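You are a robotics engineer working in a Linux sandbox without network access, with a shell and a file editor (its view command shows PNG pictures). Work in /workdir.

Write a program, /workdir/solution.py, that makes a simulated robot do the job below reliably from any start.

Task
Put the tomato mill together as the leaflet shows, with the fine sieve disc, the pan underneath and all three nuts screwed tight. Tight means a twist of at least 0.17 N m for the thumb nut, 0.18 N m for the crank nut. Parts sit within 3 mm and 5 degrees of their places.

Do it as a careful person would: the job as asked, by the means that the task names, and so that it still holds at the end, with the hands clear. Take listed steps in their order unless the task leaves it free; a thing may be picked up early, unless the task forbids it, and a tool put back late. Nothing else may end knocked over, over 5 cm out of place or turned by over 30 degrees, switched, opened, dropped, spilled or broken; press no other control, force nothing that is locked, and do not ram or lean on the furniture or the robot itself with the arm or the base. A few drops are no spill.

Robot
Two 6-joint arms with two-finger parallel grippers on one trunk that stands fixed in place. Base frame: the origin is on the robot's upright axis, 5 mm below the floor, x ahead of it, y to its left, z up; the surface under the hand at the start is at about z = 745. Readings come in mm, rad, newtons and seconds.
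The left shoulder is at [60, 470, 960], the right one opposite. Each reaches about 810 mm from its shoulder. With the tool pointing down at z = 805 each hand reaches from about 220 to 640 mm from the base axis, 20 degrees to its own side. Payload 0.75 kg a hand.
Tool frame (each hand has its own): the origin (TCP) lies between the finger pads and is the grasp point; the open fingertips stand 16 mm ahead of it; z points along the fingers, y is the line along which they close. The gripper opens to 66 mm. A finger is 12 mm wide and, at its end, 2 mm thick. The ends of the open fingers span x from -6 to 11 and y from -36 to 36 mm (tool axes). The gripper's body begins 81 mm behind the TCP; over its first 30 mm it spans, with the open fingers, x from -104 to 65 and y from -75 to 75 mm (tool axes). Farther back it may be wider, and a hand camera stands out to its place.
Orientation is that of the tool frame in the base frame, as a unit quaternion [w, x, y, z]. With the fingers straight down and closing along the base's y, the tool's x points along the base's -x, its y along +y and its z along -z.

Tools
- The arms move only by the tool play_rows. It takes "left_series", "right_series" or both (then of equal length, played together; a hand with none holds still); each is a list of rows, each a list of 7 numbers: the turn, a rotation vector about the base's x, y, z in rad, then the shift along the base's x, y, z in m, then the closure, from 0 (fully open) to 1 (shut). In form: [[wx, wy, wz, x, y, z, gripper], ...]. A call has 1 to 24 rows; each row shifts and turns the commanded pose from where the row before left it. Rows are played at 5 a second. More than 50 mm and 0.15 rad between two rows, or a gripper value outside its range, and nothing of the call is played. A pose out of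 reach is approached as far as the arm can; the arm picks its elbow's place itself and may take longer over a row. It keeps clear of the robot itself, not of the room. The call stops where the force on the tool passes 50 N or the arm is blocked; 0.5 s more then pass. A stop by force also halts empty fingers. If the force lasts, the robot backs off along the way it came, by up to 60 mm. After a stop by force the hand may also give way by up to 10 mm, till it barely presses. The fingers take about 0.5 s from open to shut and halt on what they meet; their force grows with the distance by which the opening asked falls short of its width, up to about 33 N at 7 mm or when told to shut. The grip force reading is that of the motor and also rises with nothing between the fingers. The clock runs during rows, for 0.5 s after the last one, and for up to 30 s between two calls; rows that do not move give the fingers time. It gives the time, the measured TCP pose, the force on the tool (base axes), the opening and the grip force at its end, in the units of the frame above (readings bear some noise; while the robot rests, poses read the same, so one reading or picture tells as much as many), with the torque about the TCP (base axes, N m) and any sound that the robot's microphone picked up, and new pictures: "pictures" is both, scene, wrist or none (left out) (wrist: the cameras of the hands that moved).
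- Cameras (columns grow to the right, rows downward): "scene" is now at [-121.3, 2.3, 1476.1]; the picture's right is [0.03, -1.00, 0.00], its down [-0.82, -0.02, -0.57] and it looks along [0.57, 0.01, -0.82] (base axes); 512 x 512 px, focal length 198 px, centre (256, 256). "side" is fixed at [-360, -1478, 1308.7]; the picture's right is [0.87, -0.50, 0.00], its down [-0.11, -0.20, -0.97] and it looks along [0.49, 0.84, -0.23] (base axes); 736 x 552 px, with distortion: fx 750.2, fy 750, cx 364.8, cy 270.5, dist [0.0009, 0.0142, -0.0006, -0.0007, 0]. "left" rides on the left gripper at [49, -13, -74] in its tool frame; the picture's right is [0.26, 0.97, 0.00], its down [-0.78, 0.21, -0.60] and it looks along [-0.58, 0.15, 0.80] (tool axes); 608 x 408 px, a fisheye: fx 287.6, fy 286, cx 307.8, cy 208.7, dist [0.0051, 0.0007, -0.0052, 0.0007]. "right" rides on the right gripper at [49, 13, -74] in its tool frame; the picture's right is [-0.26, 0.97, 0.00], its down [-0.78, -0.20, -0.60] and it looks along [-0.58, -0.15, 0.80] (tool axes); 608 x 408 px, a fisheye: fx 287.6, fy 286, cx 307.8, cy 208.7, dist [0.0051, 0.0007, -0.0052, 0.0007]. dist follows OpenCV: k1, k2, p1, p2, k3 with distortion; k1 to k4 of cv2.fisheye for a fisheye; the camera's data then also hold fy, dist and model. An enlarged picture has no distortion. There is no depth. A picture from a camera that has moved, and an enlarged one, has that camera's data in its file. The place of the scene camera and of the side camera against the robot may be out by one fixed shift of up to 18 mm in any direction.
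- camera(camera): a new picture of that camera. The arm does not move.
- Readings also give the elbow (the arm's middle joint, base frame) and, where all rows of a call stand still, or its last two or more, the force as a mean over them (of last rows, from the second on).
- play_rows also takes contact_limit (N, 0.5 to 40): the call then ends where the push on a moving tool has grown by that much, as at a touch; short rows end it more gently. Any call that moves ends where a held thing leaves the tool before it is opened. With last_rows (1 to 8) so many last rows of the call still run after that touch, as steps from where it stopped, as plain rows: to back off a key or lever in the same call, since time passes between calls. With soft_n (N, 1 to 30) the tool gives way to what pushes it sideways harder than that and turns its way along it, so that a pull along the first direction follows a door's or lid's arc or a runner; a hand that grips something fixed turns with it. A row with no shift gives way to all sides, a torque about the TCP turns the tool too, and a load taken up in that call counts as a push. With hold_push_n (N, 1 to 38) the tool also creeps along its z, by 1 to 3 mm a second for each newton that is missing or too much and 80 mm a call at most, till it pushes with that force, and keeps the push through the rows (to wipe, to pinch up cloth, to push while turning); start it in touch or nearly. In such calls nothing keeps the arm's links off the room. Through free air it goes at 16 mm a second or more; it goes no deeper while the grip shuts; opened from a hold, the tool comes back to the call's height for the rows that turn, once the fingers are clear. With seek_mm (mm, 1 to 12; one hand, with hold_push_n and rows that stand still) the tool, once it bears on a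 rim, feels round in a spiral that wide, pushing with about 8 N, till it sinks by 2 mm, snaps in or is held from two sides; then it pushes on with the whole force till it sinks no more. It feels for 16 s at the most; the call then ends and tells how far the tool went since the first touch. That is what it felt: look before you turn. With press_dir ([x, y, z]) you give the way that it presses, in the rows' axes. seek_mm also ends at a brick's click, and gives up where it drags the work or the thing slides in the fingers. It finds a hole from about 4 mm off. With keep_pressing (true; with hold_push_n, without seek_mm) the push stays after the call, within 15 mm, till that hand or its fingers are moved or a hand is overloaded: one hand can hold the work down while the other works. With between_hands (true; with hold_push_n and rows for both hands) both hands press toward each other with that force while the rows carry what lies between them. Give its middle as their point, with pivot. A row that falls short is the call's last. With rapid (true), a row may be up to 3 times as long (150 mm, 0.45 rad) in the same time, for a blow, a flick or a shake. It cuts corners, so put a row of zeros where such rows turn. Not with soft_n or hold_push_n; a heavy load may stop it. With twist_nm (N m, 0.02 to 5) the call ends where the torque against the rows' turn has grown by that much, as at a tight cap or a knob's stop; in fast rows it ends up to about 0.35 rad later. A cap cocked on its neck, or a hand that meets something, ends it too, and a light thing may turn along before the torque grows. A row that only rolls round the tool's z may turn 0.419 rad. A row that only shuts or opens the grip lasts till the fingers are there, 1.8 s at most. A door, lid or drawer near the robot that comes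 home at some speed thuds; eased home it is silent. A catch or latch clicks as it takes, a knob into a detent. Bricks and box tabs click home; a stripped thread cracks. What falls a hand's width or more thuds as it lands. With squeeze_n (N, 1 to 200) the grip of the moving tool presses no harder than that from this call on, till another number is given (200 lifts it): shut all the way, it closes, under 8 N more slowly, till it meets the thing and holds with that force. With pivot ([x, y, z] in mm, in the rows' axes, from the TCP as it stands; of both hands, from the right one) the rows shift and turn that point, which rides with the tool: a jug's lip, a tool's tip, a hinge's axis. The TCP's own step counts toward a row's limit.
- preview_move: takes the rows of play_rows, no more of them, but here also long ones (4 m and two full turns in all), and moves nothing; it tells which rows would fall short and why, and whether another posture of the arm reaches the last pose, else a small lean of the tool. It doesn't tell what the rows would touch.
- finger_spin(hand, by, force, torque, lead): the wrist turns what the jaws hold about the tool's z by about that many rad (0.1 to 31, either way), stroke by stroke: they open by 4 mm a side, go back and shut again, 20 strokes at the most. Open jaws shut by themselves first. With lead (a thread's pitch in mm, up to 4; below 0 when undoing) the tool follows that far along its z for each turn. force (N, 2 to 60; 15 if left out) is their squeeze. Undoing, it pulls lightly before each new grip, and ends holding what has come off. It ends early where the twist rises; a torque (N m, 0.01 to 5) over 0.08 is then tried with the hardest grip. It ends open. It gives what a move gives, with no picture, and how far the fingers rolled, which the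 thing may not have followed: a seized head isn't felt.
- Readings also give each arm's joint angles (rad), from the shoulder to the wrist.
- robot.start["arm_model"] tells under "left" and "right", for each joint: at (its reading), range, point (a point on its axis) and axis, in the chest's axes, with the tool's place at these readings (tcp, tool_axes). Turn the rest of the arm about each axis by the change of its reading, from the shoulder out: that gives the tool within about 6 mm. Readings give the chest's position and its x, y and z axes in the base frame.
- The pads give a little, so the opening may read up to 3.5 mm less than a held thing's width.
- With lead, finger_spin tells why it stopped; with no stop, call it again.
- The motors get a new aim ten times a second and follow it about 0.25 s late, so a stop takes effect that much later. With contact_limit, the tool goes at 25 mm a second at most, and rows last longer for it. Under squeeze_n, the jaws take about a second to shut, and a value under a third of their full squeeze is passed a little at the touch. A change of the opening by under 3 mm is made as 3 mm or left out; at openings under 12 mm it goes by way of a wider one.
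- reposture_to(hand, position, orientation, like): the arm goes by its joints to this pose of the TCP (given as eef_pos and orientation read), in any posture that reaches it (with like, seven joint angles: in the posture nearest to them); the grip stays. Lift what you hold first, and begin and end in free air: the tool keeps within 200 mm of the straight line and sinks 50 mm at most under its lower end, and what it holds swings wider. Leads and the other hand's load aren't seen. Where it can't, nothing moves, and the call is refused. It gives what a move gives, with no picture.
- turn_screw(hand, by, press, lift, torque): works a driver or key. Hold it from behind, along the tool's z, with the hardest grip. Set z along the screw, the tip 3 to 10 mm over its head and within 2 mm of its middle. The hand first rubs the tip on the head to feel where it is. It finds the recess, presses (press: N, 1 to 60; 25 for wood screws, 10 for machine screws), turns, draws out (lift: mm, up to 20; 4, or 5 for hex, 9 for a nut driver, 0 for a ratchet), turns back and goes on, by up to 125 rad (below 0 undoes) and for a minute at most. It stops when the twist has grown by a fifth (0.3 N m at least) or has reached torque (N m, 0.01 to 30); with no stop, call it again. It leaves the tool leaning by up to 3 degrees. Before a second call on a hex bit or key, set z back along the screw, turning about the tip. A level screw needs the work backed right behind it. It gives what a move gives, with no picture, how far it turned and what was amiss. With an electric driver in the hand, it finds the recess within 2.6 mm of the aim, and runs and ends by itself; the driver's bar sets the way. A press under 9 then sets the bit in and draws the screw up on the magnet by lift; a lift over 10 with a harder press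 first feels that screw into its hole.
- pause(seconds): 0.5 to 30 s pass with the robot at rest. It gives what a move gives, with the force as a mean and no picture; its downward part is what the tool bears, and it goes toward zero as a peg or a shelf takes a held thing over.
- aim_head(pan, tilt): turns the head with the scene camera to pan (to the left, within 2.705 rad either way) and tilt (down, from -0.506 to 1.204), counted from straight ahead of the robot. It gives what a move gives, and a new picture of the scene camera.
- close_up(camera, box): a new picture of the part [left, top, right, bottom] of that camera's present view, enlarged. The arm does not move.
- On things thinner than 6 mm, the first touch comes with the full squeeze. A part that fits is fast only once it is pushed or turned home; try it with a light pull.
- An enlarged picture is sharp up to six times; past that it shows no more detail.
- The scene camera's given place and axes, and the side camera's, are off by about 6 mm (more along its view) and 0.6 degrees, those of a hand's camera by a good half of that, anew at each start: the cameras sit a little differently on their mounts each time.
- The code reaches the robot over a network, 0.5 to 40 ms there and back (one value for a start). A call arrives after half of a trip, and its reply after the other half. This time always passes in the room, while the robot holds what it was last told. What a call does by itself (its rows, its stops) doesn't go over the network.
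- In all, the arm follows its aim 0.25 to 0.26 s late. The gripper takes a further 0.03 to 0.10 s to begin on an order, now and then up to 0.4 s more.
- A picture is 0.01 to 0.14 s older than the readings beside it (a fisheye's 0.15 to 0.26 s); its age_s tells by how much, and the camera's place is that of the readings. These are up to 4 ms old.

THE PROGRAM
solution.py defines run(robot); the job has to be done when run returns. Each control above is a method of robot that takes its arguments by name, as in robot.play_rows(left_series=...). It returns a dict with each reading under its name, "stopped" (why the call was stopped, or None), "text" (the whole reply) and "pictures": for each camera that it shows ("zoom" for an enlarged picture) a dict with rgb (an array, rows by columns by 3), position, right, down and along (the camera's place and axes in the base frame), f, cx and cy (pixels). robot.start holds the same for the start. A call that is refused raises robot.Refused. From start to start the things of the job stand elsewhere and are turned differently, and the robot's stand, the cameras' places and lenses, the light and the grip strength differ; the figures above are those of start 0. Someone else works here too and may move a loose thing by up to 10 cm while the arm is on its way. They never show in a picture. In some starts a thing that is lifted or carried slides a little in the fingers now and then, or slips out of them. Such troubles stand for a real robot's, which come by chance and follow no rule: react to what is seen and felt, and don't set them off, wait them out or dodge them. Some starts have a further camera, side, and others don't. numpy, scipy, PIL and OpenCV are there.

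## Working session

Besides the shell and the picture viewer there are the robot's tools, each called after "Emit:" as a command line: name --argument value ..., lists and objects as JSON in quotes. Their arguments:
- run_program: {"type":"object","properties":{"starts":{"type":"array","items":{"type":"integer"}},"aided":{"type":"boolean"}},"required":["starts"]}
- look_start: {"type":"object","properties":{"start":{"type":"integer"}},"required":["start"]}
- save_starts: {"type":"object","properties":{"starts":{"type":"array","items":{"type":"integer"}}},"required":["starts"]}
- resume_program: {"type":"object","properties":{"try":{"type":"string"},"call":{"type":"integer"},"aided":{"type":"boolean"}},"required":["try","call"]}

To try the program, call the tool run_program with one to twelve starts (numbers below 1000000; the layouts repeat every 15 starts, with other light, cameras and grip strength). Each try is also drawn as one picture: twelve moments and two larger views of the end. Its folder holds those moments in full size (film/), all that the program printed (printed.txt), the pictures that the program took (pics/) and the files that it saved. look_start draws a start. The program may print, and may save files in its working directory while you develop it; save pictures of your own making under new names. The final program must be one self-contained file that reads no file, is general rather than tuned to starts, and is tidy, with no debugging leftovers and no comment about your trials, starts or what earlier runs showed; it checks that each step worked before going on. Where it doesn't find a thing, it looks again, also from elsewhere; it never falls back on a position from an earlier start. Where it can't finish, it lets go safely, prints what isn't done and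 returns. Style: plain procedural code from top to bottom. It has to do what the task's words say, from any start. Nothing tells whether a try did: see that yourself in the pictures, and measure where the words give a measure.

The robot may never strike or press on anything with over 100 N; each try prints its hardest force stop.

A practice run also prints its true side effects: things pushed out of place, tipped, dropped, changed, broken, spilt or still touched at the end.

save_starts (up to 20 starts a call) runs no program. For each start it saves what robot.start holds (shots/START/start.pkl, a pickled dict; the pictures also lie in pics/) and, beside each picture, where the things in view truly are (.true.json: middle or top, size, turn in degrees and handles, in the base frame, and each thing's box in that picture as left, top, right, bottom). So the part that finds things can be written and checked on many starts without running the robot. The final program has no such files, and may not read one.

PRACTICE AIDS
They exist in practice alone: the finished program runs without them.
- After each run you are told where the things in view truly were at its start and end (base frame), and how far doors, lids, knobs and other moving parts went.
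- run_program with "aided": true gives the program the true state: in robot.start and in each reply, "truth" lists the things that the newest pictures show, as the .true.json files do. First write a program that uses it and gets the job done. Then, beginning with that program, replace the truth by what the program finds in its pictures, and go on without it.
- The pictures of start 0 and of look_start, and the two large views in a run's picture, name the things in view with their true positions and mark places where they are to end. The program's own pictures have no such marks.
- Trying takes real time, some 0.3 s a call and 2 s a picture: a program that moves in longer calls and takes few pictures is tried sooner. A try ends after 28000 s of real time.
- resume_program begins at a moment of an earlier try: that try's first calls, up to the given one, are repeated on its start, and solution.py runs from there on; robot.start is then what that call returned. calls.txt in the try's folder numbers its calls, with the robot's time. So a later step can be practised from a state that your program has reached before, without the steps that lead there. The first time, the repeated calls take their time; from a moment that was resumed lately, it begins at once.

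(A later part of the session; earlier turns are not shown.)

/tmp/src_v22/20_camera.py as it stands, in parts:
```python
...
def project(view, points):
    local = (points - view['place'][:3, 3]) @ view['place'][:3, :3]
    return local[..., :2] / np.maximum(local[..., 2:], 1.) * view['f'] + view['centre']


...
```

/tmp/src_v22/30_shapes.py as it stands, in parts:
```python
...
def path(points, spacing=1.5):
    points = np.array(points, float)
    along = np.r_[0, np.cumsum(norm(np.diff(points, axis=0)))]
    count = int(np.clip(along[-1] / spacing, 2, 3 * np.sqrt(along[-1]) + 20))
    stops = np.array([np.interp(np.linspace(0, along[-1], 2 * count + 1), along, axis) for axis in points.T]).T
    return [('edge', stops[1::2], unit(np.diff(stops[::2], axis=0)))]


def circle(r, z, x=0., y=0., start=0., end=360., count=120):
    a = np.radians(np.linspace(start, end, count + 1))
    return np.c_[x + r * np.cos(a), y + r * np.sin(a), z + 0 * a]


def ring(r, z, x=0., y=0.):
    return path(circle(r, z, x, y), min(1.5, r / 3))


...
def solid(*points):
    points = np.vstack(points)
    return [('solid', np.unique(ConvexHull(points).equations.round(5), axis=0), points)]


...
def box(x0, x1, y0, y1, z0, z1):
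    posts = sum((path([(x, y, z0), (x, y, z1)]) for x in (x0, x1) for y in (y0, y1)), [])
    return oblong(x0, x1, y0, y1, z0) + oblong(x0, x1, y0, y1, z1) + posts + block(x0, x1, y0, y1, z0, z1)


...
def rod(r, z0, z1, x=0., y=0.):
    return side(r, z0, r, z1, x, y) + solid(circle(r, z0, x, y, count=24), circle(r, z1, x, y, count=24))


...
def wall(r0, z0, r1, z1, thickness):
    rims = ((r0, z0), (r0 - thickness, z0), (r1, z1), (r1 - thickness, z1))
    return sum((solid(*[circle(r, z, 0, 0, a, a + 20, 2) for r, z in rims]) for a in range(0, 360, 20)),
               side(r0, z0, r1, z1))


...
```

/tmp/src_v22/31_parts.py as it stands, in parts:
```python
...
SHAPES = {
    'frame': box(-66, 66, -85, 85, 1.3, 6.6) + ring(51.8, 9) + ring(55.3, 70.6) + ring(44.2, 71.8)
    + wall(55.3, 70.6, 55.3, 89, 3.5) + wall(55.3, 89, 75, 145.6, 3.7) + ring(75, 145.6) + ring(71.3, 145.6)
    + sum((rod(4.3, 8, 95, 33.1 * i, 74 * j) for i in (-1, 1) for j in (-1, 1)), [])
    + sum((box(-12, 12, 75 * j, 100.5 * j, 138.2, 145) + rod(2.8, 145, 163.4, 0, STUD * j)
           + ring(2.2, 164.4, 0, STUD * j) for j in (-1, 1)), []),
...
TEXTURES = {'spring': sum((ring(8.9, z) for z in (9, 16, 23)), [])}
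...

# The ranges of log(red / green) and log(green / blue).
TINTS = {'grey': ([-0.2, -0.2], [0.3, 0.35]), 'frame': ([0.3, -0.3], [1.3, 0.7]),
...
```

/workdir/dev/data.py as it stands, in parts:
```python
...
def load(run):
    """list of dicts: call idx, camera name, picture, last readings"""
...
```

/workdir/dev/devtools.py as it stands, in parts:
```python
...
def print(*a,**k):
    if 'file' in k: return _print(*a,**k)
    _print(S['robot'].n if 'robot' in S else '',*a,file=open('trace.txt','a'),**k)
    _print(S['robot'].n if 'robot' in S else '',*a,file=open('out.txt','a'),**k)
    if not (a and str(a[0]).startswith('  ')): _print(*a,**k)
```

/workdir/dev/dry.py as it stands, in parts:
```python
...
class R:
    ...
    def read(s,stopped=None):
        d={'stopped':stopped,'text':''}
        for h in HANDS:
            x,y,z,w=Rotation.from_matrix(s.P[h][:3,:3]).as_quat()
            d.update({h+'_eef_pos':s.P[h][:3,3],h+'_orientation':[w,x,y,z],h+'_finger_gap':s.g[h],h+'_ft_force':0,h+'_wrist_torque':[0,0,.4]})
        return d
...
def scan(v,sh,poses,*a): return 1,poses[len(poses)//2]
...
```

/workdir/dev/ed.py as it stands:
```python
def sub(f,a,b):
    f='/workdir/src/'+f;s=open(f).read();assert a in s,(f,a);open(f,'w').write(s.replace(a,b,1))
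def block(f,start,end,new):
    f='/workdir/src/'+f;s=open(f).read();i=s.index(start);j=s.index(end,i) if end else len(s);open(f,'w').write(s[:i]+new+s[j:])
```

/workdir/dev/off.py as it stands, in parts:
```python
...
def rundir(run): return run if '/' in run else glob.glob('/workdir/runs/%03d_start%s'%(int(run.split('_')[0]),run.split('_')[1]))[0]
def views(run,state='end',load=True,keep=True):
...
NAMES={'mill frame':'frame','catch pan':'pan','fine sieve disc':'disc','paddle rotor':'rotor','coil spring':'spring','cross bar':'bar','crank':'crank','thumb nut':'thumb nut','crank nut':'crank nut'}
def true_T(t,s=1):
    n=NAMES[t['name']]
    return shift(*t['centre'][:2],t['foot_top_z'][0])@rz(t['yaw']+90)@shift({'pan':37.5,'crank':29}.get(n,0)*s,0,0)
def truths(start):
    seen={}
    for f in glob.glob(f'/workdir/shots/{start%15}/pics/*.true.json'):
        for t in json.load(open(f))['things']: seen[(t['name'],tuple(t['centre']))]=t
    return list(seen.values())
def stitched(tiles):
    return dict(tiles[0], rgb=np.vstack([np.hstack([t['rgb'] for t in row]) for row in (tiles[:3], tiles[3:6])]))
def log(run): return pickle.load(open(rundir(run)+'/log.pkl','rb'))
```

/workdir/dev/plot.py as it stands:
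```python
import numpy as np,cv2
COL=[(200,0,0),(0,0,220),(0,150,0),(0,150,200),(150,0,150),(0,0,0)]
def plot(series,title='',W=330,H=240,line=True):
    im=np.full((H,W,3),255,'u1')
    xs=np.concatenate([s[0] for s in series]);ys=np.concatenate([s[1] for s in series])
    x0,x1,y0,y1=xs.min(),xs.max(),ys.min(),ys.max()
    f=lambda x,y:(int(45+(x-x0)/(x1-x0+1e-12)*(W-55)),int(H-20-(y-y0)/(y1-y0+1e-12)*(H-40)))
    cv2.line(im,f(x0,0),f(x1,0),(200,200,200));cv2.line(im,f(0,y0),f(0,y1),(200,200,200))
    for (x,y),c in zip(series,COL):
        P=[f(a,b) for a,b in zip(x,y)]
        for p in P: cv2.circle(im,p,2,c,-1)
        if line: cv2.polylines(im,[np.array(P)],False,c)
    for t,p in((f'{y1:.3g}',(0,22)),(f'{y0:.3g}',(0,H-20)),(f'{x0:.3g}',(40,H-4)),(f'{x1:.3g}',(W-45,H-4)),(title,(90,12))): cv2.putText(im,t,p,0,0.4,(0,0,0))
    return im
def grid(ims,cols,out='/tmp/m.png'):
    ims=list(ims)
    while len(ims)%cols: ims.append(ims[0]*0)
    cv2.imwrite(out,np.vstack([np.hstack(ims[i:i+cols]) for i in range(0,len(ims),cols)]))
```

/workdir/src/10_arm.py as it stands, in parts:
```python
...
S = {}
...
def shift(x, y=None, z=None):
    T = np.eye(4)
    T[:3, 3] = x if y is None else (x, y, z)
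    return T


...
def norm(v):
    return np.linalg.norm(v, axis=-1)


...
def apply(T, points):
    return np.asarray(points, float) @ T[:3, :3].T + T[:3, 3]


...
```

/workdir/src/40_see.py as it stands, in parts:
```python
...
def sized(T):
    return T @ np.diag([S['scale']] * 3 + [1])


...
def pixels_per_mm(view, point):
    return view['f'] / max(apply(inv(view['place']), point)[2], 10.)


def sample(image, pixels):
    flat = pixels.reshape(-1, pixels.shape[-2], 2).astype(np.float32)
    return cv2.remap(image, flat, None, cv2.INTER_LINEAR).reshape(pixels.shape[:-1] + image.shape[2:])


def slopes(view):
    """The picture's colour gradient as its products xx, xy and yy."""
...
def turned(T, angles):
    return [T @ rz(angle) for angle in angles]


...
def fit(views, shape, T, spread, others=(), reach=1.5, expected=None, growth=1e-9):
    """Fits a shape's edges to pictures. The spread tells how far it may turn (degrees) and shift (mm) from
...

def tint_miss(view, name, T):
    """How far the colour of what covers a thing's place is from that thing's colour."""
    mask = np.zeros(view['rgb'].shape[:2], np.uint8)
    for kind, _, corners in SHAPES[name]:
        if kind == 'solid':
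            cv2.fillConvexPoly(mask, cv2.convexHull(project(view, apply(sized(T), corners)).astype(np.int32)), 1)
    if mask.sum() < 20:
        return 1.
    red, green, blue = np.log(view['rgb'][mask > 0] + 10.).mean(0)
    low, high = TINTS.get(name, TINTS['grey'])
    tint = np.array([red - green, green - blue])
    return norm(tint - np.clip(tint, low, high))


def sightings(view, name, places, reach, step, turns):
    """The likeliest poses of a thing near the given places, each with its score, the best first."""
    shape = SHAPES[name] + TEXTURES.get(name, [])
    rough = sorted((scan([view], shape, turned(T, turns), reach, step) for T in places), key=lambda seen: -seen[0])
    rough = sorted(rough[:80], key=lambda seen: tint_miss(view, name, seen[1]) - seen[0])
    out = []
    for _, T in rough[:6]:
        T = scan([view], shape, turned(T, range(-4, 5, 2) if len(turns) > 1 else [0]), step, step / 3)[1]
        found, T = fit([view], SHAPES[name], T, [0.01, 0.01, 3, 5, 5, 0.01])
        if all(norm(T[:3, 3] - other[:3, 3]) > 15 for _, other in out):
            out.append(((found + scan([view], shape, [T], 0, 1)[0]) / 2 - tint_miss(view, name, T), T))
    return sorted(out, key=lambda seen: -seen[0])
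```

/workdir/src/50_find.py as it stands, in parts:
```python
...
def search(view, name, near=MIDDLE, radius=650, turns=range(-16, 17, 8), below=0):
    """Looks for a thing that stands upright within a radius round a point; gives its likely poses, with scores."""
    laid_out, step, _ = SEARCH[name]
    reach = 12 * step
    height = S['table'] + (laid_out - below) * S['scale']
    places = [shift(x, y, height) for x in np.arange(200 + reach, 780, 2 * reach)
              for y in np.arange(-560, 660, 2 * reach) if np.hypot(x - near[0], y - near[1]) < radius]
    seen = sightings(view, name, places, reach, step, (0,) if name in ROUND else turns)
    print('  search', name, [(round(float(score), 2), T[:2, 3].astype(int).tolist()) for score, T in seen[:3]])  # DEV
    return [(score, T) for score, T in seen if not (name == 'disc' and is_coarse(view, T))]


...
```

```bash
cd /workdir && cat > /tmp/t2.py <<'E'
exec(open('/workdir/dev/off.py').read())
ims=[]
for r in ('25_0','22_1','25_2','22_3','25_4','22_5','10_6','25_7'):
    V=views(r,'0' if r[:2]!='10' and r[:2]!='22' else 'end',load=False)
    st=int(r.split('_')[1])
    tiles=[v for v in V if v['camera']=='scene'][:6]
    for v in tiles: v['rgb']=cv2.imread(v['file'])[...,::-1].copy()
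    w=stitched(tiles)
    if 'scale' not in S: S['scale']=1.02
    w.setdefault('hands',[])
    t=[t for t in truths(st) if t['name']=='coil spring'][0];T=true_T(t)
    b=[t for t in truths(st) if t['name']=='cross bar'][0]
    T[2,3]=S['table']+11
    sc,T2=scan([w],SHAPES['spring']+TEXTURES['spring'],[T],6,2)
    sc2,T3=scan([w],SHAPES['spring']+TEXTURES['spring'],[T2],2,.6)
    f,T4=fit([w],SHAPES['spring'],T3,[0.01,0.01,3,5,5,0.01])
    print(r,T[:3,3],'dist to bar',norm(T[:2,3]-b['centre'][:2]).round(),round(sc,2),round(sc2,2),round(f,2),T4[:2,3],'tint',tint_miss(w,'spring',T4))
    p=project(w,T[:3,3]+[0,0,15]).astype(int)
    ims.append(cv2.resize(w['rgb'][p[1]-50:p[1]+50,p[0]-50:p[0]+50,::-1],(400,400),interpolation=cv2.INTER_CUBIC))
grid(ims,4)
E
python3 /tmp/t2.py
```

```text
25_0 [ 619.   -335.    755.84] dist to bar 147.0 0.5 0.52 0.8 [ 619.88 -335.8 ] tint 0.0
22_1 [ 633.   -271.    757.76] dist to bar 149.0 0.42 0.44 0.79 [ 634.8  -274.65] tint 0.0
25_2 [ 672.   -258.    746.14] dist to bar 147.0 0.45 0.47 0.74 [ 671.16 -259.56] tint 0.0
22_3 [ 593.   -313.    745.93] dist to bar 149.0 0.56 0.57 0.79 [ 593.61 -311.25] tint 0.0
25_4 [ 634.   -271.    749.95] dist to bar 147.0 0.37 0.39 0.7 [ 635.33 -269.89] tint 0.0
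22_5 [ 563.   -419.    749.16] dist to bar 154.0 0.61 0.62 0.81 [ 565.42 -424.75] tint 0.0
10_6 [ 674.   -254.    748.46] dist to bar 149.0 0.43 0.44 0.79 [ 672.63 -254.6 ] tint 0.0
25_7 [ 686.   -153.    750.37] dist to bar 147.0 0.42 0.43 0.78 [ 686.   -155.75] tint 0.0
```

View /tmp/m.png

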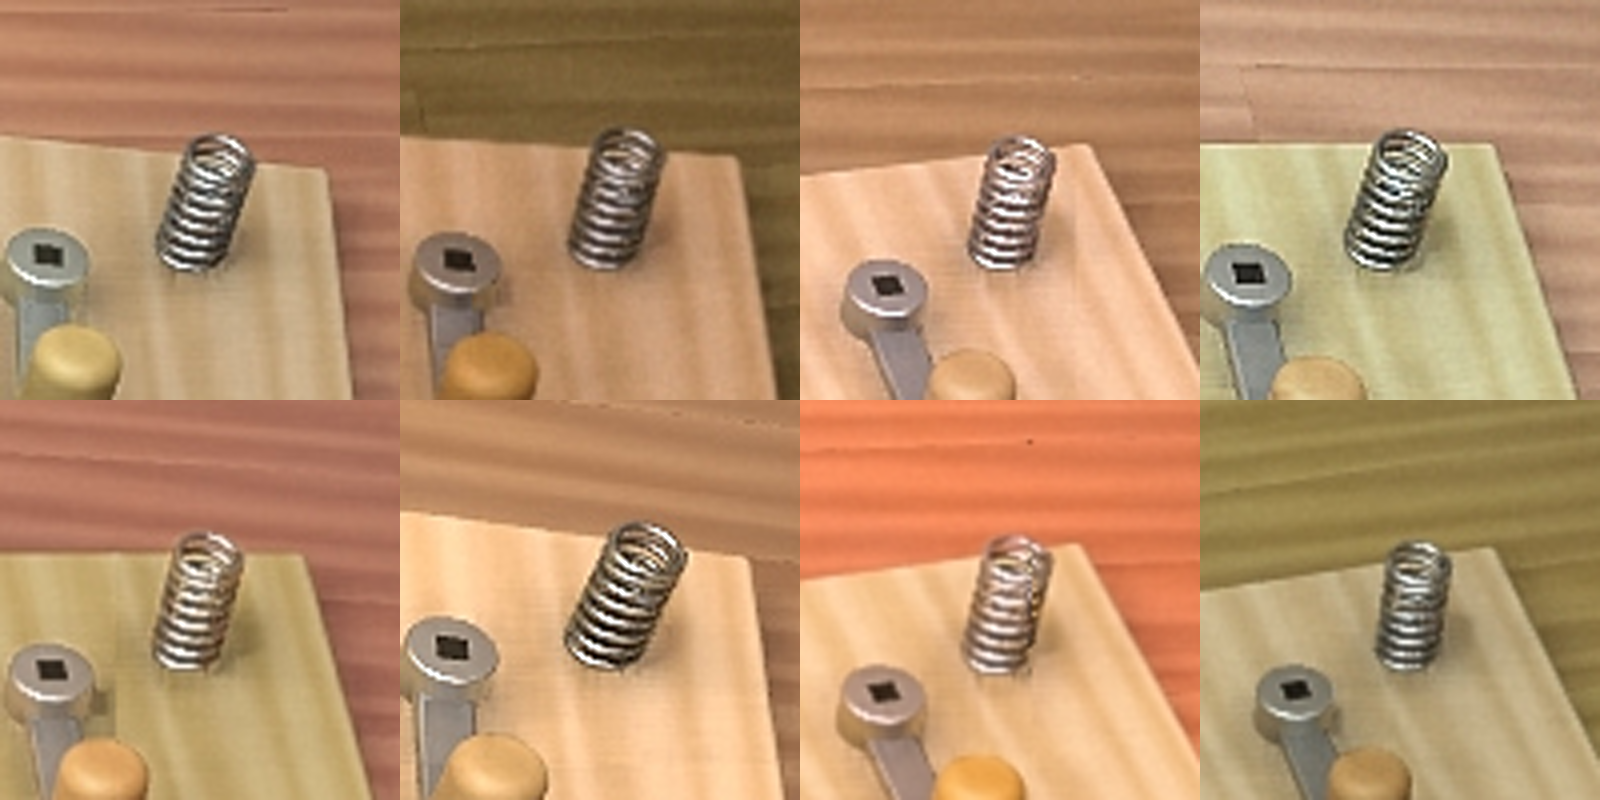

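```bash
cd /workdir && cat > /tmp/t3.py <<'E'
exec(open('/workdir/dev/off.py').read())
import time
shape=rod(8.85,1.5,31)[1:]+sum((ring(8.9,z) for z in range(3,32,4)),[])
for r in ('25_0','22_1','25_2','22_3','25_4','22_5','10_6','25_7'):
    V=views(r,'0' if r[:2]!='10' and r[:2]!='22' else 'end',load=False)
    st=int(r.split('_')[1])
    tiles=[v for v in V if v['camera']=='scene'][:6]
    for v in tiles: v['rgb']=cv2.imread(v['file'])[...,::-1].copy()
    w=stitched(tiles)
    if 'scale' not in S: S['scale']=1.02
    w.setdefault('hands',[])
    t=[t for t in truths(st) if t['name']=='coil spring'][0];T=true_T(t)
    places=[shift(x,y,S['table']+11) for x in np.arange(224,780,48) for y in np.arange(-560,660,48)]
    rough=sorted((scan([w],shape,[P],24,2) for P in places),key=lambda s:-s[0])[:4]
    out=[]
    for sc,P in rough:
        sc2,P=scan([w],shape,[P],2,.67)
        f,P2=fit([w],SHAPES['spring'],P,[0.01,0.01,3,5,5,0.01])
        out.append('%.2f %.2f f%.2f s%.2f t%.2f d%.0f'%(sc,sc2,f,scan([w],shape,[P2],0,1)[0],tint_miss(w,'spring',P),norm((P-T)[:2,3])))
    print(r,' | '.join(out))
E
python3 /tmp/t3.py
```

```text
25_0 0.63 0.63 f0.30 s0.61 t0.68 d217 | 0.63 0.63 f0.38 s0.57 t0.67 d250 | 0.62 0.63 f0.38 s0.57 t0.67 d250 | 0.58 0.61 f0.34 s0.58 t0.68 d216
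22_1 0.59 0.58 f0.32 s0.57 t0.52 d218 | 0.59 0.58 f0.32 s0.57 t0.52 d218 | 0.57 0.55 f0.35 s0.50 t0.52 d251 | 0.55 0.52 f0.31 s0.46 t0.00 d202
25_2 0.63 0.62 f0.41 s0.57 t0.74 d249 | 0.59 0.57 f0.36 s0.55 t0.74 d215 | 0.58 0.51 f0.40 s0.45 t0.00 d195 | 0.56 0.57 f0.35 s0.55 t0.74 d215
22_3 0.63 0.60 f0.35 s0.58 t0.29 d255 | 0.61 0.60 f0.35 s0.58 t0.29 d255 | 0.60 0.57 f0.28 s0.56 t0.29 d217 | 0.55 0.50 f0.27 s0.48 t0.00 d198
25_4 0.62 0.60 f0.42 s0.55 t0.97 d251 | 0.61 0.60 f0.35 s0.59 t0.98 d216 | 0.61 0.60 f0.35 s0.59 t0.98 d216 | 0.61 0.60 f0.42 s0.55 t0.97 d251
22_5 0.61 0.56 f0.39 s0.51 t0.53 d257 | 0.61 0.56 f0.39 s0.51 t0.53 d257 | 0.59 0.57 f0.30 s0.54 t0.52 d222 | 0.58 0.56 f0.26 s0.54 t0.52 d221
10_6 0.59 0.58 f0.36 s0.58 t0.36 d254 | 0.55 0.50 f0.37 s0.44 t0.00 d201 | 0.54 0.53 f0.31 s0.53 t0.35 d219 | 0.51 0.52 f0.45 s0.52 t0.30 d85
25_7 0.60 0.57 f0.43 s0.50 t0.18 d249 | 0.56 0.53 f0.43 s0.46 t0.00 d197 | 0.54 0.53 f0.40 s0.48 t0.17 d216 | 0.54 0.52 f0.38 s0.45 t0.00 d198
```

```bash
cd /workdir && cat > /tmp/t4.py <<'E'
exec(open('/workdir/dev/off.py').read())
import time
shape=SHAPES['spring']+TEXTURES['spring']
def busy(view,T):
    pts=np.vstack([circle(4,z,count=8) for z in range(6,30,2)])
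    px=project(view,apply(sized(T),pts))
    return np.median(np.sqrt(sample(slopes(view),px)[:,::2].sum(1)))*pixels_per_mm(view,T[:3,3])
for r in ('25_0','22_1','25_2','22_3','25_4','22_5','10_6','25_7'):
    V=views(r,'0' if r[:2]!='10' and r[:2]!='22' else 'end',load=False)
    st=int(r.split('_')[1])
    tiles=[v for v in V if v['camera']=='scene'][:6]
    for v in tiles: v['rgb']=cv2.imread(v['file'])[...,::-1].copy()
    w=stitched(tiles)
    if 'scale' not in S: S['scale']=1.02
    w.setdefault('hands',[])
    t=[t for t in truths(st) if t['name']=='coil spring'][0];T=true_T(t)
    t0=time.time()
    places=[shift(x,y,S['table']+11) for x in np.arange(224,780,8) for y in np.arange(-560,660,8)]
    b=sorted(((busy(w,P),P) for P in places),key=lambda s:-s[0])
    keep=[]
    for sc,P in b[:600]:
        if all(norm((P-Q)[:2,3])>50 for _,Q in keep): keep.append((sc,P))
    print(r,round(time.time()-t0,1),' | '.join('%.3f t%.2f %s d%.0f'%(sc,tint_miss(w,'spring',P),P[:2,3].astype(int),norm((P-T)[:2,3])) for sc,P in keep[:6]))
E
python3 /tmp/t4.py
```

```text
25_0 2.9 0.214 t0.40 [624 -80] d255 | 0.199 t0.20 [584 104] d440 | 0.182 t0.00 [712 160] d504 | 0.179 t0.42 [568 -48] d291 | 0.175 t0.03 [752 296] d645 | 0.171 t0.00 [760 352] d701
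22_1 2.9 0.235 t0.36 [776  -8] d299 | 0.227 t0.34 [752 208] d494 | 0.204 t0.00 [736 304] d584 | 0.195 t0.15 [768 496] d779 | 0.182 t0.39 [704 176] d453 | 0.162 t0.05 [768 440] d724
25_2 2.9 0.193 t0.05 [744 472] d734 | 0.191 t0.30 [728 192] d453 | 0.188 t0.12 [ 576 -472] d235 | 0.185 t0.07 [744 416] d678 | 0.172 t0.09 [ 464 -560] d367 | 0.172 t0.00 [624 288] d548
22_3 2.9 0.216 t0.33 [648 -64] d255 | 0.208 t0.17 [600 120] d433 | 0.206 t0.00 [712 240] d566 | 0.195 t0.47 [584 -32] d281 | 0.187 t0.00 [760 432] d763 | 0.184 t0.00 [752 376] d707
25_4 2.9 0.213 t0.00 [752 288] d571 | 0.194 t0.16 [ 512 -464] d228 | 0.176 t0.35 [ 376 -488] d337 | 0.169 t0.40 [ 440 -440] d257 | 0.167 t0.07 [776 456] d741 | 0.165 t0.30 [ 520 -520] d274
22_5 2.9 0.210 t0.41 [616   0] d422 | 0.206 t0.47 [ 648 -200] d235 | 0.204 t0.43 [680  24] d458 | 0.181 t0.45 [ 608 -168] d255 | 0.167 t0.00 [648 120] d546 | 0.157 t0.00 [608  88] d509
10_6 2.8 0.189 t0.34 [ 456 -560] d376 | 0.186 t0.13 [752 448] d706 | 0.181 t0.42 [688 160] d414 | 0.179 t0.30 [ 528 -472] d262 | 0.178 t0.27 [ 592 -472] d233 | 0.169 t0.12 [752 288] d548
25_7 2.9 0.222 t0.37 [592 256] d420 | 0.218 t0.31 [632  56] d216 | 0.192 t0.51 [568  72] d254 | 0.185 t0.00 [640 352] d507 | 0.175 t0.00 [648 552] d706 | 0.172 t0.20 [552 224] d400
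```

```bash
cd /workdir && cp -r src /tmp/src_v25 && cat > /tmp/e1.py <<'E'
exec(open('/workdir/dev/ed.py').read())
block('31_parts.py',"    'pan':","    'disc'","""    'pan': wall(48.3, 2.5, 51.6, 41, 2) + ring(51.9, 42.7) + ring(48.3, 2.4) + ring(47, 2)
    + box(-126, -53, -8.15, 8.15, 32.25, 38.7) + solid(circle(48, 0, count=18), circle(48, 2, count=18)),
""")
block('31_parts.py',"# The ranges",None,"""# The ranges of log(red / green), of log(green / blue) and of the strength of a thing's pattern.
LOOKS = {'grey': ([-0.2, -0.2, 0], [0.3, 0.35, 9]), 'frame': ([0.3, -0.3, 0], [1.3, 0.7, 9]),
         'crank': ([-0.1, -0.1, 0], [0.4, 0.7, 9]), 'thumb nut': ([0, 0.45, 0], [0.7, 2.5, 9]),
         'spring': ([-0.2, -0.2, 0.4], [0.3, 0.35, 9])}


""")
block('40_see.py',"def tint_miss","def sightings",'''def looks_amiss(view, name, T):
    """How far the colour and the pattern at a thing's place are from that thing's."""
    points = np.vstack([(corners + corners.mean(0)) / 2 for kind, _, corners in SHAPES[name] if kind == 'solid'])
    pixels = project(view, apply(sized(T), points))
    red, green, blue = np.log(sample(view['rgb'], pixels) + 10.).mean(0)
    pattern = np.median(np.sqrt(sample(slopes(view), pixels)[:, ::2].sum(1))) * pixels_per_mm(view, T[:3, 3])
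    looks = np.array([red - green, green - blue, 4 * pattern])
    S['looks'] = looks  # DEV
    return norm(looks - np.clip(looks, *LOOKS.get(name, LOOKS['grey'])))


''')
block('40_see.py',"    rough = sorted((scan","    out = []","""    rough = [scan([view], shape, turned(T, turns), reach, step) for T in places]
    rough.sort(key=lambda seen: looks_amiss(view, name, seen[1]) - seen[0])
""")
sub('40_see.py','- tint_miss(','- looks_amiss(')
sub('50_find.py','reach = 12 * step','reach = (6 if name == \'spring\' else 12) * step')
E
python3 /tmp/e1.py
cat > dev/stock.py <<'E'
# usage: stock.py RUN... : offline test of the search on the survey picture
exec(open('/workdir/dev/off.py').read())
import time,os
_print=print
def print(*a,**k):
    if not str(a[0]).startswith('  '): _print(*a,**k)
names=os.environ.get('N','frame,pan,disc,bar,rotor,spring,thumb nut,crank,crank nut').split(',')
for r in sys.argv[1:]:
    V=views(r,'0' if os.path.exists(rundir(r)+'/state_0.pkl') else 'end',load=False)
    st=int(r.split('_')[1])
    tiles=[v for v in V if v['camera']=='scene'][:6]
    for v in tiles: v['rgb']=cv2.imread(v['file'])[...,::-1].copy()
    w=stitched(tiles)
    S.setdefault('scale',1.02);w.setdefault('hands',[])
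    for name in names:
        TT=[true_T(t) for t in truths(st) if NAMES.get(t['name'])==name]
        t0=time.time()
        seen=search(w,name,turns=range(-32,33,8) if name=='frame' else range(-16,17,8))
        good=[(s,T) for s,T in seen if min(norm((T-X)[:2,3]) for X in TT)<12];bad=[(s,T) for s,T in seen if min(norm((T-X)[:2,3]) for X in TT)>=12]
        def d(s,T):
            looks_amiss(w,name,T);return '%.2f %s'%(s,S['looks'])
        print(r,name,'%.1fs'%(time.time()-t0),'|',*[d(*g) for g in good],'| false',*[d(*b)+str(b[1][:2,3].astype(int)) for b in bad[:1]])
E
python3 dev/stock.py 25_0 22_1 25_2 22_3 > /tmp/a.txt & python3 dev/stock.py 25_4 22_5 10_6 25_7 > /tmp/b.txt; wait; cat /tmp/a.txt /tmp/b.txt | sort -s -k2,2 -k3,3.1
```

```text
25_0 bar 3.3s | 0.93 [0.   0.02 0.04] | false 0.43 [0.14 0.24 0.11][409 244]
22_1 bar 3.4s | 0.92 [0.13 0.03 0.07] | false 0.67 [0.12 0.04 0.07][ 516 -163]
25_2 bar 3.2s | 0.92 [ 0.09 -0.01  0.04] | false 0.49 [0.31 0.32 0.06][552 587]
22_3 bar 3.4s | 0.94 [-0.03  0.    0.04] | false 0.50 [0.   0.24 0.14][404 276]
25_4 bar 3.2s | 0.89 [0.09 0.05 0.04] | false 0.50 [0.12 0.33 0.1 ][ 416 -165]
22_5 bar 3.4s | 0.95 [0.06 0.04 0.03] | false 0.66 [0.06 0.05 0.03][ 455 -297]
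10_6 bar 3.3s | 0.74 [0.16 0.02 0.04] | false 0.44 [0.16 0.24 0.15][417 290]
25_7 bar 3.1s | 0.92 [0.01 0.03 0.03] | false 0.65 [0.01 0.04 0.04][542 -85]
25_0 crank 6.8s | 0.67 [0.08 0.28 0.21] | false 0.47 [0.13 0.23 0.08][474 153]
25_0 crank nut 1.3s | 0.87 [0.02 0.08 0.11] | false 0.49 [0.33 0.01 0.3 ][724 308]
22_1 crank 6.9s | 0.74 [0.26 0.39 0.22] | false 0.43 [0.25 0.26 0.09][482 214]
22_1 crank nut 1.4s | 0.87 [0.12 0.08 0.11] | false 0.50 [0.17 0.16 0.35][ 610 -232]
25_2 crank 6.8s | 0.74 [0.2 0.2 0.2] | false 0.46 [0.19 0.21 0.1 ][658 221]
25_2 crank nut 1.3s | 0.87 [0.12 0.06 0.15] | false 0.48 [0.26 0.32 0.17][ 607 -240]
22_3 crank 6.9s | 0.73 [0.08 0.21 0.21] | false 0.46 [0.02 0.25 0.08][ 529 -117]
22_3 crank nut 1.2s | 0.86 [-0.01  0.03  0.09] | false 0.52 [0.26 0.09 0.33][728 389]
25_4 crank 6.9s | 0.65 [0.2  0.29 0.2 ] | false 0.37 [0.1  0.2  0.08][640 445]
25_4 crank nut 1.2s | 0.87 [0.09 0.13 0.12] | false 0.44 [0.12 0.15 0.3 ][ 608 -227]
22_5 crank 6.9s | 0.73 [0.18 0.28 0.18] | false 0.45 [0.1  0.26 0.1 ][480  73]
22_5 crank nut 1.3s | 0.86 [0.09 0.09 0.08] | false 0.49 [0.1  0.14 0.28][ 545 -377]
10_6 crank 6.8s | 0.68 [0.28 0.44 0.24] | false 0.47 [0.17 0.26 0.12][670 211]
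10_6 crank nut 1.3s | 0.73 [0.2  0.05 0.11] | false 0.47 [0.18 0.1  0.23][ 678 -539]
25_7 crank 6.7s | 0.68 [0.14 0.31 0.21] | false 0.44 [0.1  0.25 0.08][422 259]
25_7 crank nut 1.3s | 0.86 [0.01 0.07 0.15] | false 0.52 [0.3  0.15 0.27][626 503]
25_0 disc 0.9s | 0.82 [-0.01  0.05  0.26] | false 0.39 [0.02 0.06 0.2 ][748 452]
22_1 disc 0.9s | 0.75 [0.12 0.06 0.18] | false 0.35 [0.3  0.06 0.06][ 511 -566]
25_2 disc 0.8s | 0.76 [0.11 0.   0.26] | false 0.32 [0.17 0.13 0.12][ 486 -271]
22_3 disc 0.9s | 0.78 [-0.05  0.04  0.32] | false 0.34 [0.01 0.13 0.08][ 405 -293]
25_4 disc 0.9s | 0.76 [0.08 0.08 0.15] | false 0.33 [0.11 0.23 0.11][ 448 -247]
22_5 disc 0.9s | 0.76 [0.09 0.09 0.38] | false 0.41 [0.16 0.21 0.34][ 560 -421]
10_6 disc 0.9s | 0.53 [0.16 0.04 0.15] | false 0.36 [0.21 0.16 0.12][ 485 -272]
25_7 disc 0.9s | 0.85 [-0.    0.08  0.2 ] | false 0.32 [0.05 0.17 0.11][ 500 -177]
25_0 frame 9.5s | 0.76 [0.57 0.28 0.14] | false 0.25 [0.78 0.27 0.11][433  19]
22_1 frame 9.7s | 0.73 [0.75 0.5  0.13] | false 0.22 [0.83 0.53 0.11][553  73]
25_2 frame 9.5s | 0.77 [0.65 0.04 0.1 ] | false 0.22 [0.78 0.07 0.11][531  65]
22_3 frame 9.5s | 0.78 [0.56 0.2  0.13] | false 0.19 [0.28 0.12 0.08][ 492 -436]
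25_4 frame 9.5s | 0.77 [0.69 0.14 0.1 ] | false 0.24 [0.39 0.19 0.06][606 582]
22_5 frame 9.9s | 0.76 [0.75 0.12 0.13] | false 0.22 [0.32 0.28 0.07][ 527 -549]
10_6 frame 9.5s | 0.40 [0.66 0.32 0.11] | false 0.24 [0.32 0.28 0.07][482 399]
25_7 frame 9.4s | 0.74 [0.61 0.42 0.13] | false 0.22 [0.73 0.43 0.11][445 122]
25_0 pan 3.0s | 0.76 [0.01 0.14 0.06] | false 0.45 [0.27 0.21 0.11][512 147]
22_1 pan 3.0s | 0.74 [0.14 0.16 0.06] | false 0.41 [0.23 0.34 0.1 ][557 211]
25_2 pan 3.0s | 0.79 [0.14 0.04 0.05] | false 0.43 [0.32 0.14 0.11][691 215]
22_3 pan 3.0s | 0.82 [0.02 0.1  0.06] | false 0.38 [0.16 0.18 0.11][502 167]
25_4 pan 2.9s | 0.78 [0.12 0.28 0.06] | false 0.39 [0.33 0.2  0.11][575 212]
22_5 pan 3.0s | 0.78 [0.12 0.16 0.06] | false 0.50 [0.28 0.23 0.15][520  62]
10_6 pan 3.0s | 0.65 [0.17 0.13 0.05] | false 0.36 [0.35 0.26 0.1 ][524 193]
25_7 pan 2.9s | 0.81 [0.02 0.16 0.05] | false 0.37 [0.11 0.33 0.07][461 260]
25_0 rotor 4.3s | 0.73 [0.02 0.1  0.21] | false 0.37 [0.05 0.1  0.06][722  76]
22_1 rotor 4.2s | 0.65 [0.15 0.12 0.16] | false 0.52 [0.03 0.06 0.  ][206 571]
25_2 rotor 4.3s | 0.62 [0.13 0.03 0.15] | false 0.30 [0.12 0.06 0.02][769 203]
22_3 rotor 4.1s | 0.73 [-0.    0.09  0.18] | false 0.34 [-0.01  0.07  0.02][753 159]
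25_4 rotor 4.2s | 0.69 [0.11 0.14 0.16] | false 0.58 [0.05 0.02 0.  ][214 576]
22_5 rotor 4.3s | 0.75 [0.1  0.09 0.14] | false 0.52 [0.04 0.05 0.  ][210 558]
10_6 rotor 4.3s | 0.56 [0.21 0.07 0.14] | false 0.28 [0.2  0.2  0.09][540 199]
25_7 rotor 4.2s | 0.71 [0.01 0.12 0.16] | false 0.35 [0.01 0.15 0.03][717 291]
25_0 spring 2.4s | 0.57 [0.04 0.06 0.31] | false 0.38 [-0.01  0.06  0.6 ][579 242]
22_1 spring 2.5s | 0.58 [0.13 0.09 0.38] | false 0.29 [0.34 0.08 0.6 ][ 598 -471]
25_2 spring 2.4s | 0.50 [0.13 0.05 0.29] | false 0.41 [0.51 0.18 0.38][ 512 -566]
22_3 spring 2.4s | 0.60 [-0.01  0.08  0.32] | false 0.44 [-0.06  0.02  0.46][616 243]
25_4 spring 2.4s | 0.49 [0.1  0.14 0.37] | false 0.43 [0.08 0.08 0.41][671 280]
22_5 spring 2.5s | 0.70 [0.11 0.15 0.39] | false 0.37 [0.07 0.07 0.86][650 118]
10_6 spring 2.4s | 0.54 [0.16 0.12 0.32] | false 0.36 [0.16 0.04 0.47][609 228]
25_7 spring 2.4s | 0.52 [0.03 0.1  0.33] | false 0.44 [ 0.46 -0.01  0.3 ][ 587 -491]
25_0 thumb nut 1.0s | 0.91 [0.28 1.29 0.29] 0.91 [0.29 1.23 0.27] | false 0.38 [0.14 0.41 0.19][ 568 -295]
22_1 thumb nut 1.1s | 0.90 [0.33 1.07 0.16] 0.90 [0.33 1.07 0.14] | false 0.42 [0.36 0.61 0.15][ 557 -229]
25_2 thumb nut 1.0s | 0.89 [0.33 1.34 0.28] 0.89 [0.33 1.42 0.26] | false 0.35 [0.25 0.31 0.17][ 610 -241]
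22_3 thumb nut 0.9s | 0.92 [0.28 0.76 0.18] 0.91 [0.29 0.75 0.13] | false 0.33 [0.15 0.33 0.16][ 533 -282]
25_4 thumb nut 1.0s | 0.90 [0.38 1.61 0.32] 0.89 [0.38 1.71 0.28] | false 0.35 [0.26 0.43 0.22][ 578 -237]
22_5 thumb nut 1.0s | 0.92 [0.33 1.06 0.21] 0.92 [0.33 1.05 0.2 ] | false 0.34 [0.23 0.4  0.2 ][ 511 -381]
10_6 thumb nut 1.0s | 0.73 [0.51 0.91 0.12] 0.73 [0.5  0.9  0.13] | false 0.36 [0.38 0.74 0.17][ 587 -233]
25_7 thumb nut 1.0s | 0.89 [0.26 0.62 0.17] 0.87 [0.28 0.62 0.14] | false 0.46 [0.22 0.45 0.18][ 623 -139]
```

```bash
cd /workdir && python3 - <<'E'
import json,glob
for s in range(20):
    seen={}
    for f in glob.glob(f'/workdir/shots/{s}/pics/*.true.json'):
        for t in json.load(open(f))['things']: seen[t['name']]=t
    print(s,seen['mill frame']['size'],seen['mill frame']['centre'],seen['mill frame']['foot_top_z'],seen.get('coil spring',{}).get('size'),sorted(set(seen)-{'mill frame','catch pan','fine sieve disc','paddle rotor','coil spring','cross bar','crank','thumb nut','crank nut','pan board','crank board'}))
E
```

```text
0 [201.0, 152.0, 165.0] [499.0, 21.0, 828.0] [745.0, 910.0] [18.0, 18.0, 33.0] []
1 [203.0, 154.0, 167.0] [609.0, 85.0, 830.0] [747.0, 914.0] [18.0, 18.0, 34.0] []
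2 [201.0, 151.0, 165.0] [585.0, 72.0, 816.0] [734.0, 899.0] [18.0, 18.0, 33.0] ['checked towel', 'coarse sieve disc']
3 [203.0, 153.0, 167.0] [519.0, 35.0, 818.0] [735.0, 901.0] [18.0, 18.0, 34.0] ['coarse sieve disc']
4 [201.0, 152.0, 165.0] [618.0, 81.0, 823.0] [740.0, 905.0] [18.0, 18.0, 33.0] ['checked towel']
5 [210.0, 159.0, 172.0] [523.0, -68.0, 823.0] [737.0, 910.0] [19.0, 19.0, 35.0] ['checked towel']
6 [202.0, 152.0, 166.0] [572.0, 63.0, 821.0] [738.0, 904.0] [18.0, 18.0, 33.0] ['coarse sieve disc']
7 [200.0, 151.0, 164.0] [491.0, 132.0, 821.0] [739.0, 903.0] [18.0, 18.0, 33.0] ['coarse sieve disc']
8 [206.0, 156.0, 169.0] [509.0, -12.0, 819.0] [734.0, 904.0] [19.0, 19.0, 34.0] []
9 [204.0, 154.0, 167.0] [526.0, 62.0, 822.0] [738.0, 905.0] [18.0, 18.0, 34.0] ['coarse sieve disc']
10 [203.0, 153.0, 166.0] [547.0, 6.0, 824.0] [741.0, 907.0] [18.0, 18.0, 33.0] ['coarse sieve disc']
11 [202.0, 153.0, 166.0] [589.0, -2.0, 825.0] [742.0, 908.0] [18.0, 18.0, 33.0] []
12 [208.0, 157.0, 171.0] [637.0, 63.0, 833.0] [748.0, 919.0] [19.0, 19.0, 34.0] []
13 [207.0, 156.0, 169.0] [616.0, 108.0, 831.0] [747.0, 916.0] [19.0, 19.0, 34.0] []
14 [199.0, 150.0, 164.0] [527.0, 67.0, 817.0] [735.0, 899.0] [18.0, 18.0, 33.0] []
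15 [201.0, 152.0, 165.0] [499.0, 21.0, 828.0] [745.0, 910.0] [18.0, 18.0, 33.0] ['coarse sieve disc']
16 [203.0, 154.0, 167.0] [609.0, 85.0, 830.0] [747.0, 914.0] [18.0, 18.0, 34.0] ['coarse sieve disc']
17 [201.0, 151.0, 165.0] [585.0, 72.0, 816.0] [734.0, 899.0] [18.0, 18.0, 33.0] []
18 [203.0, 153.0, 167.0] [519.0, 34.0, 818.0] [735.0, 901.0] [18.0, 18.0, 34.0] []
19 [201.0, 152.0, 165.0] [618.0, 81.0, 823.0] [740.0, 905.0] [18.0, 18.0, 33.0] []
```

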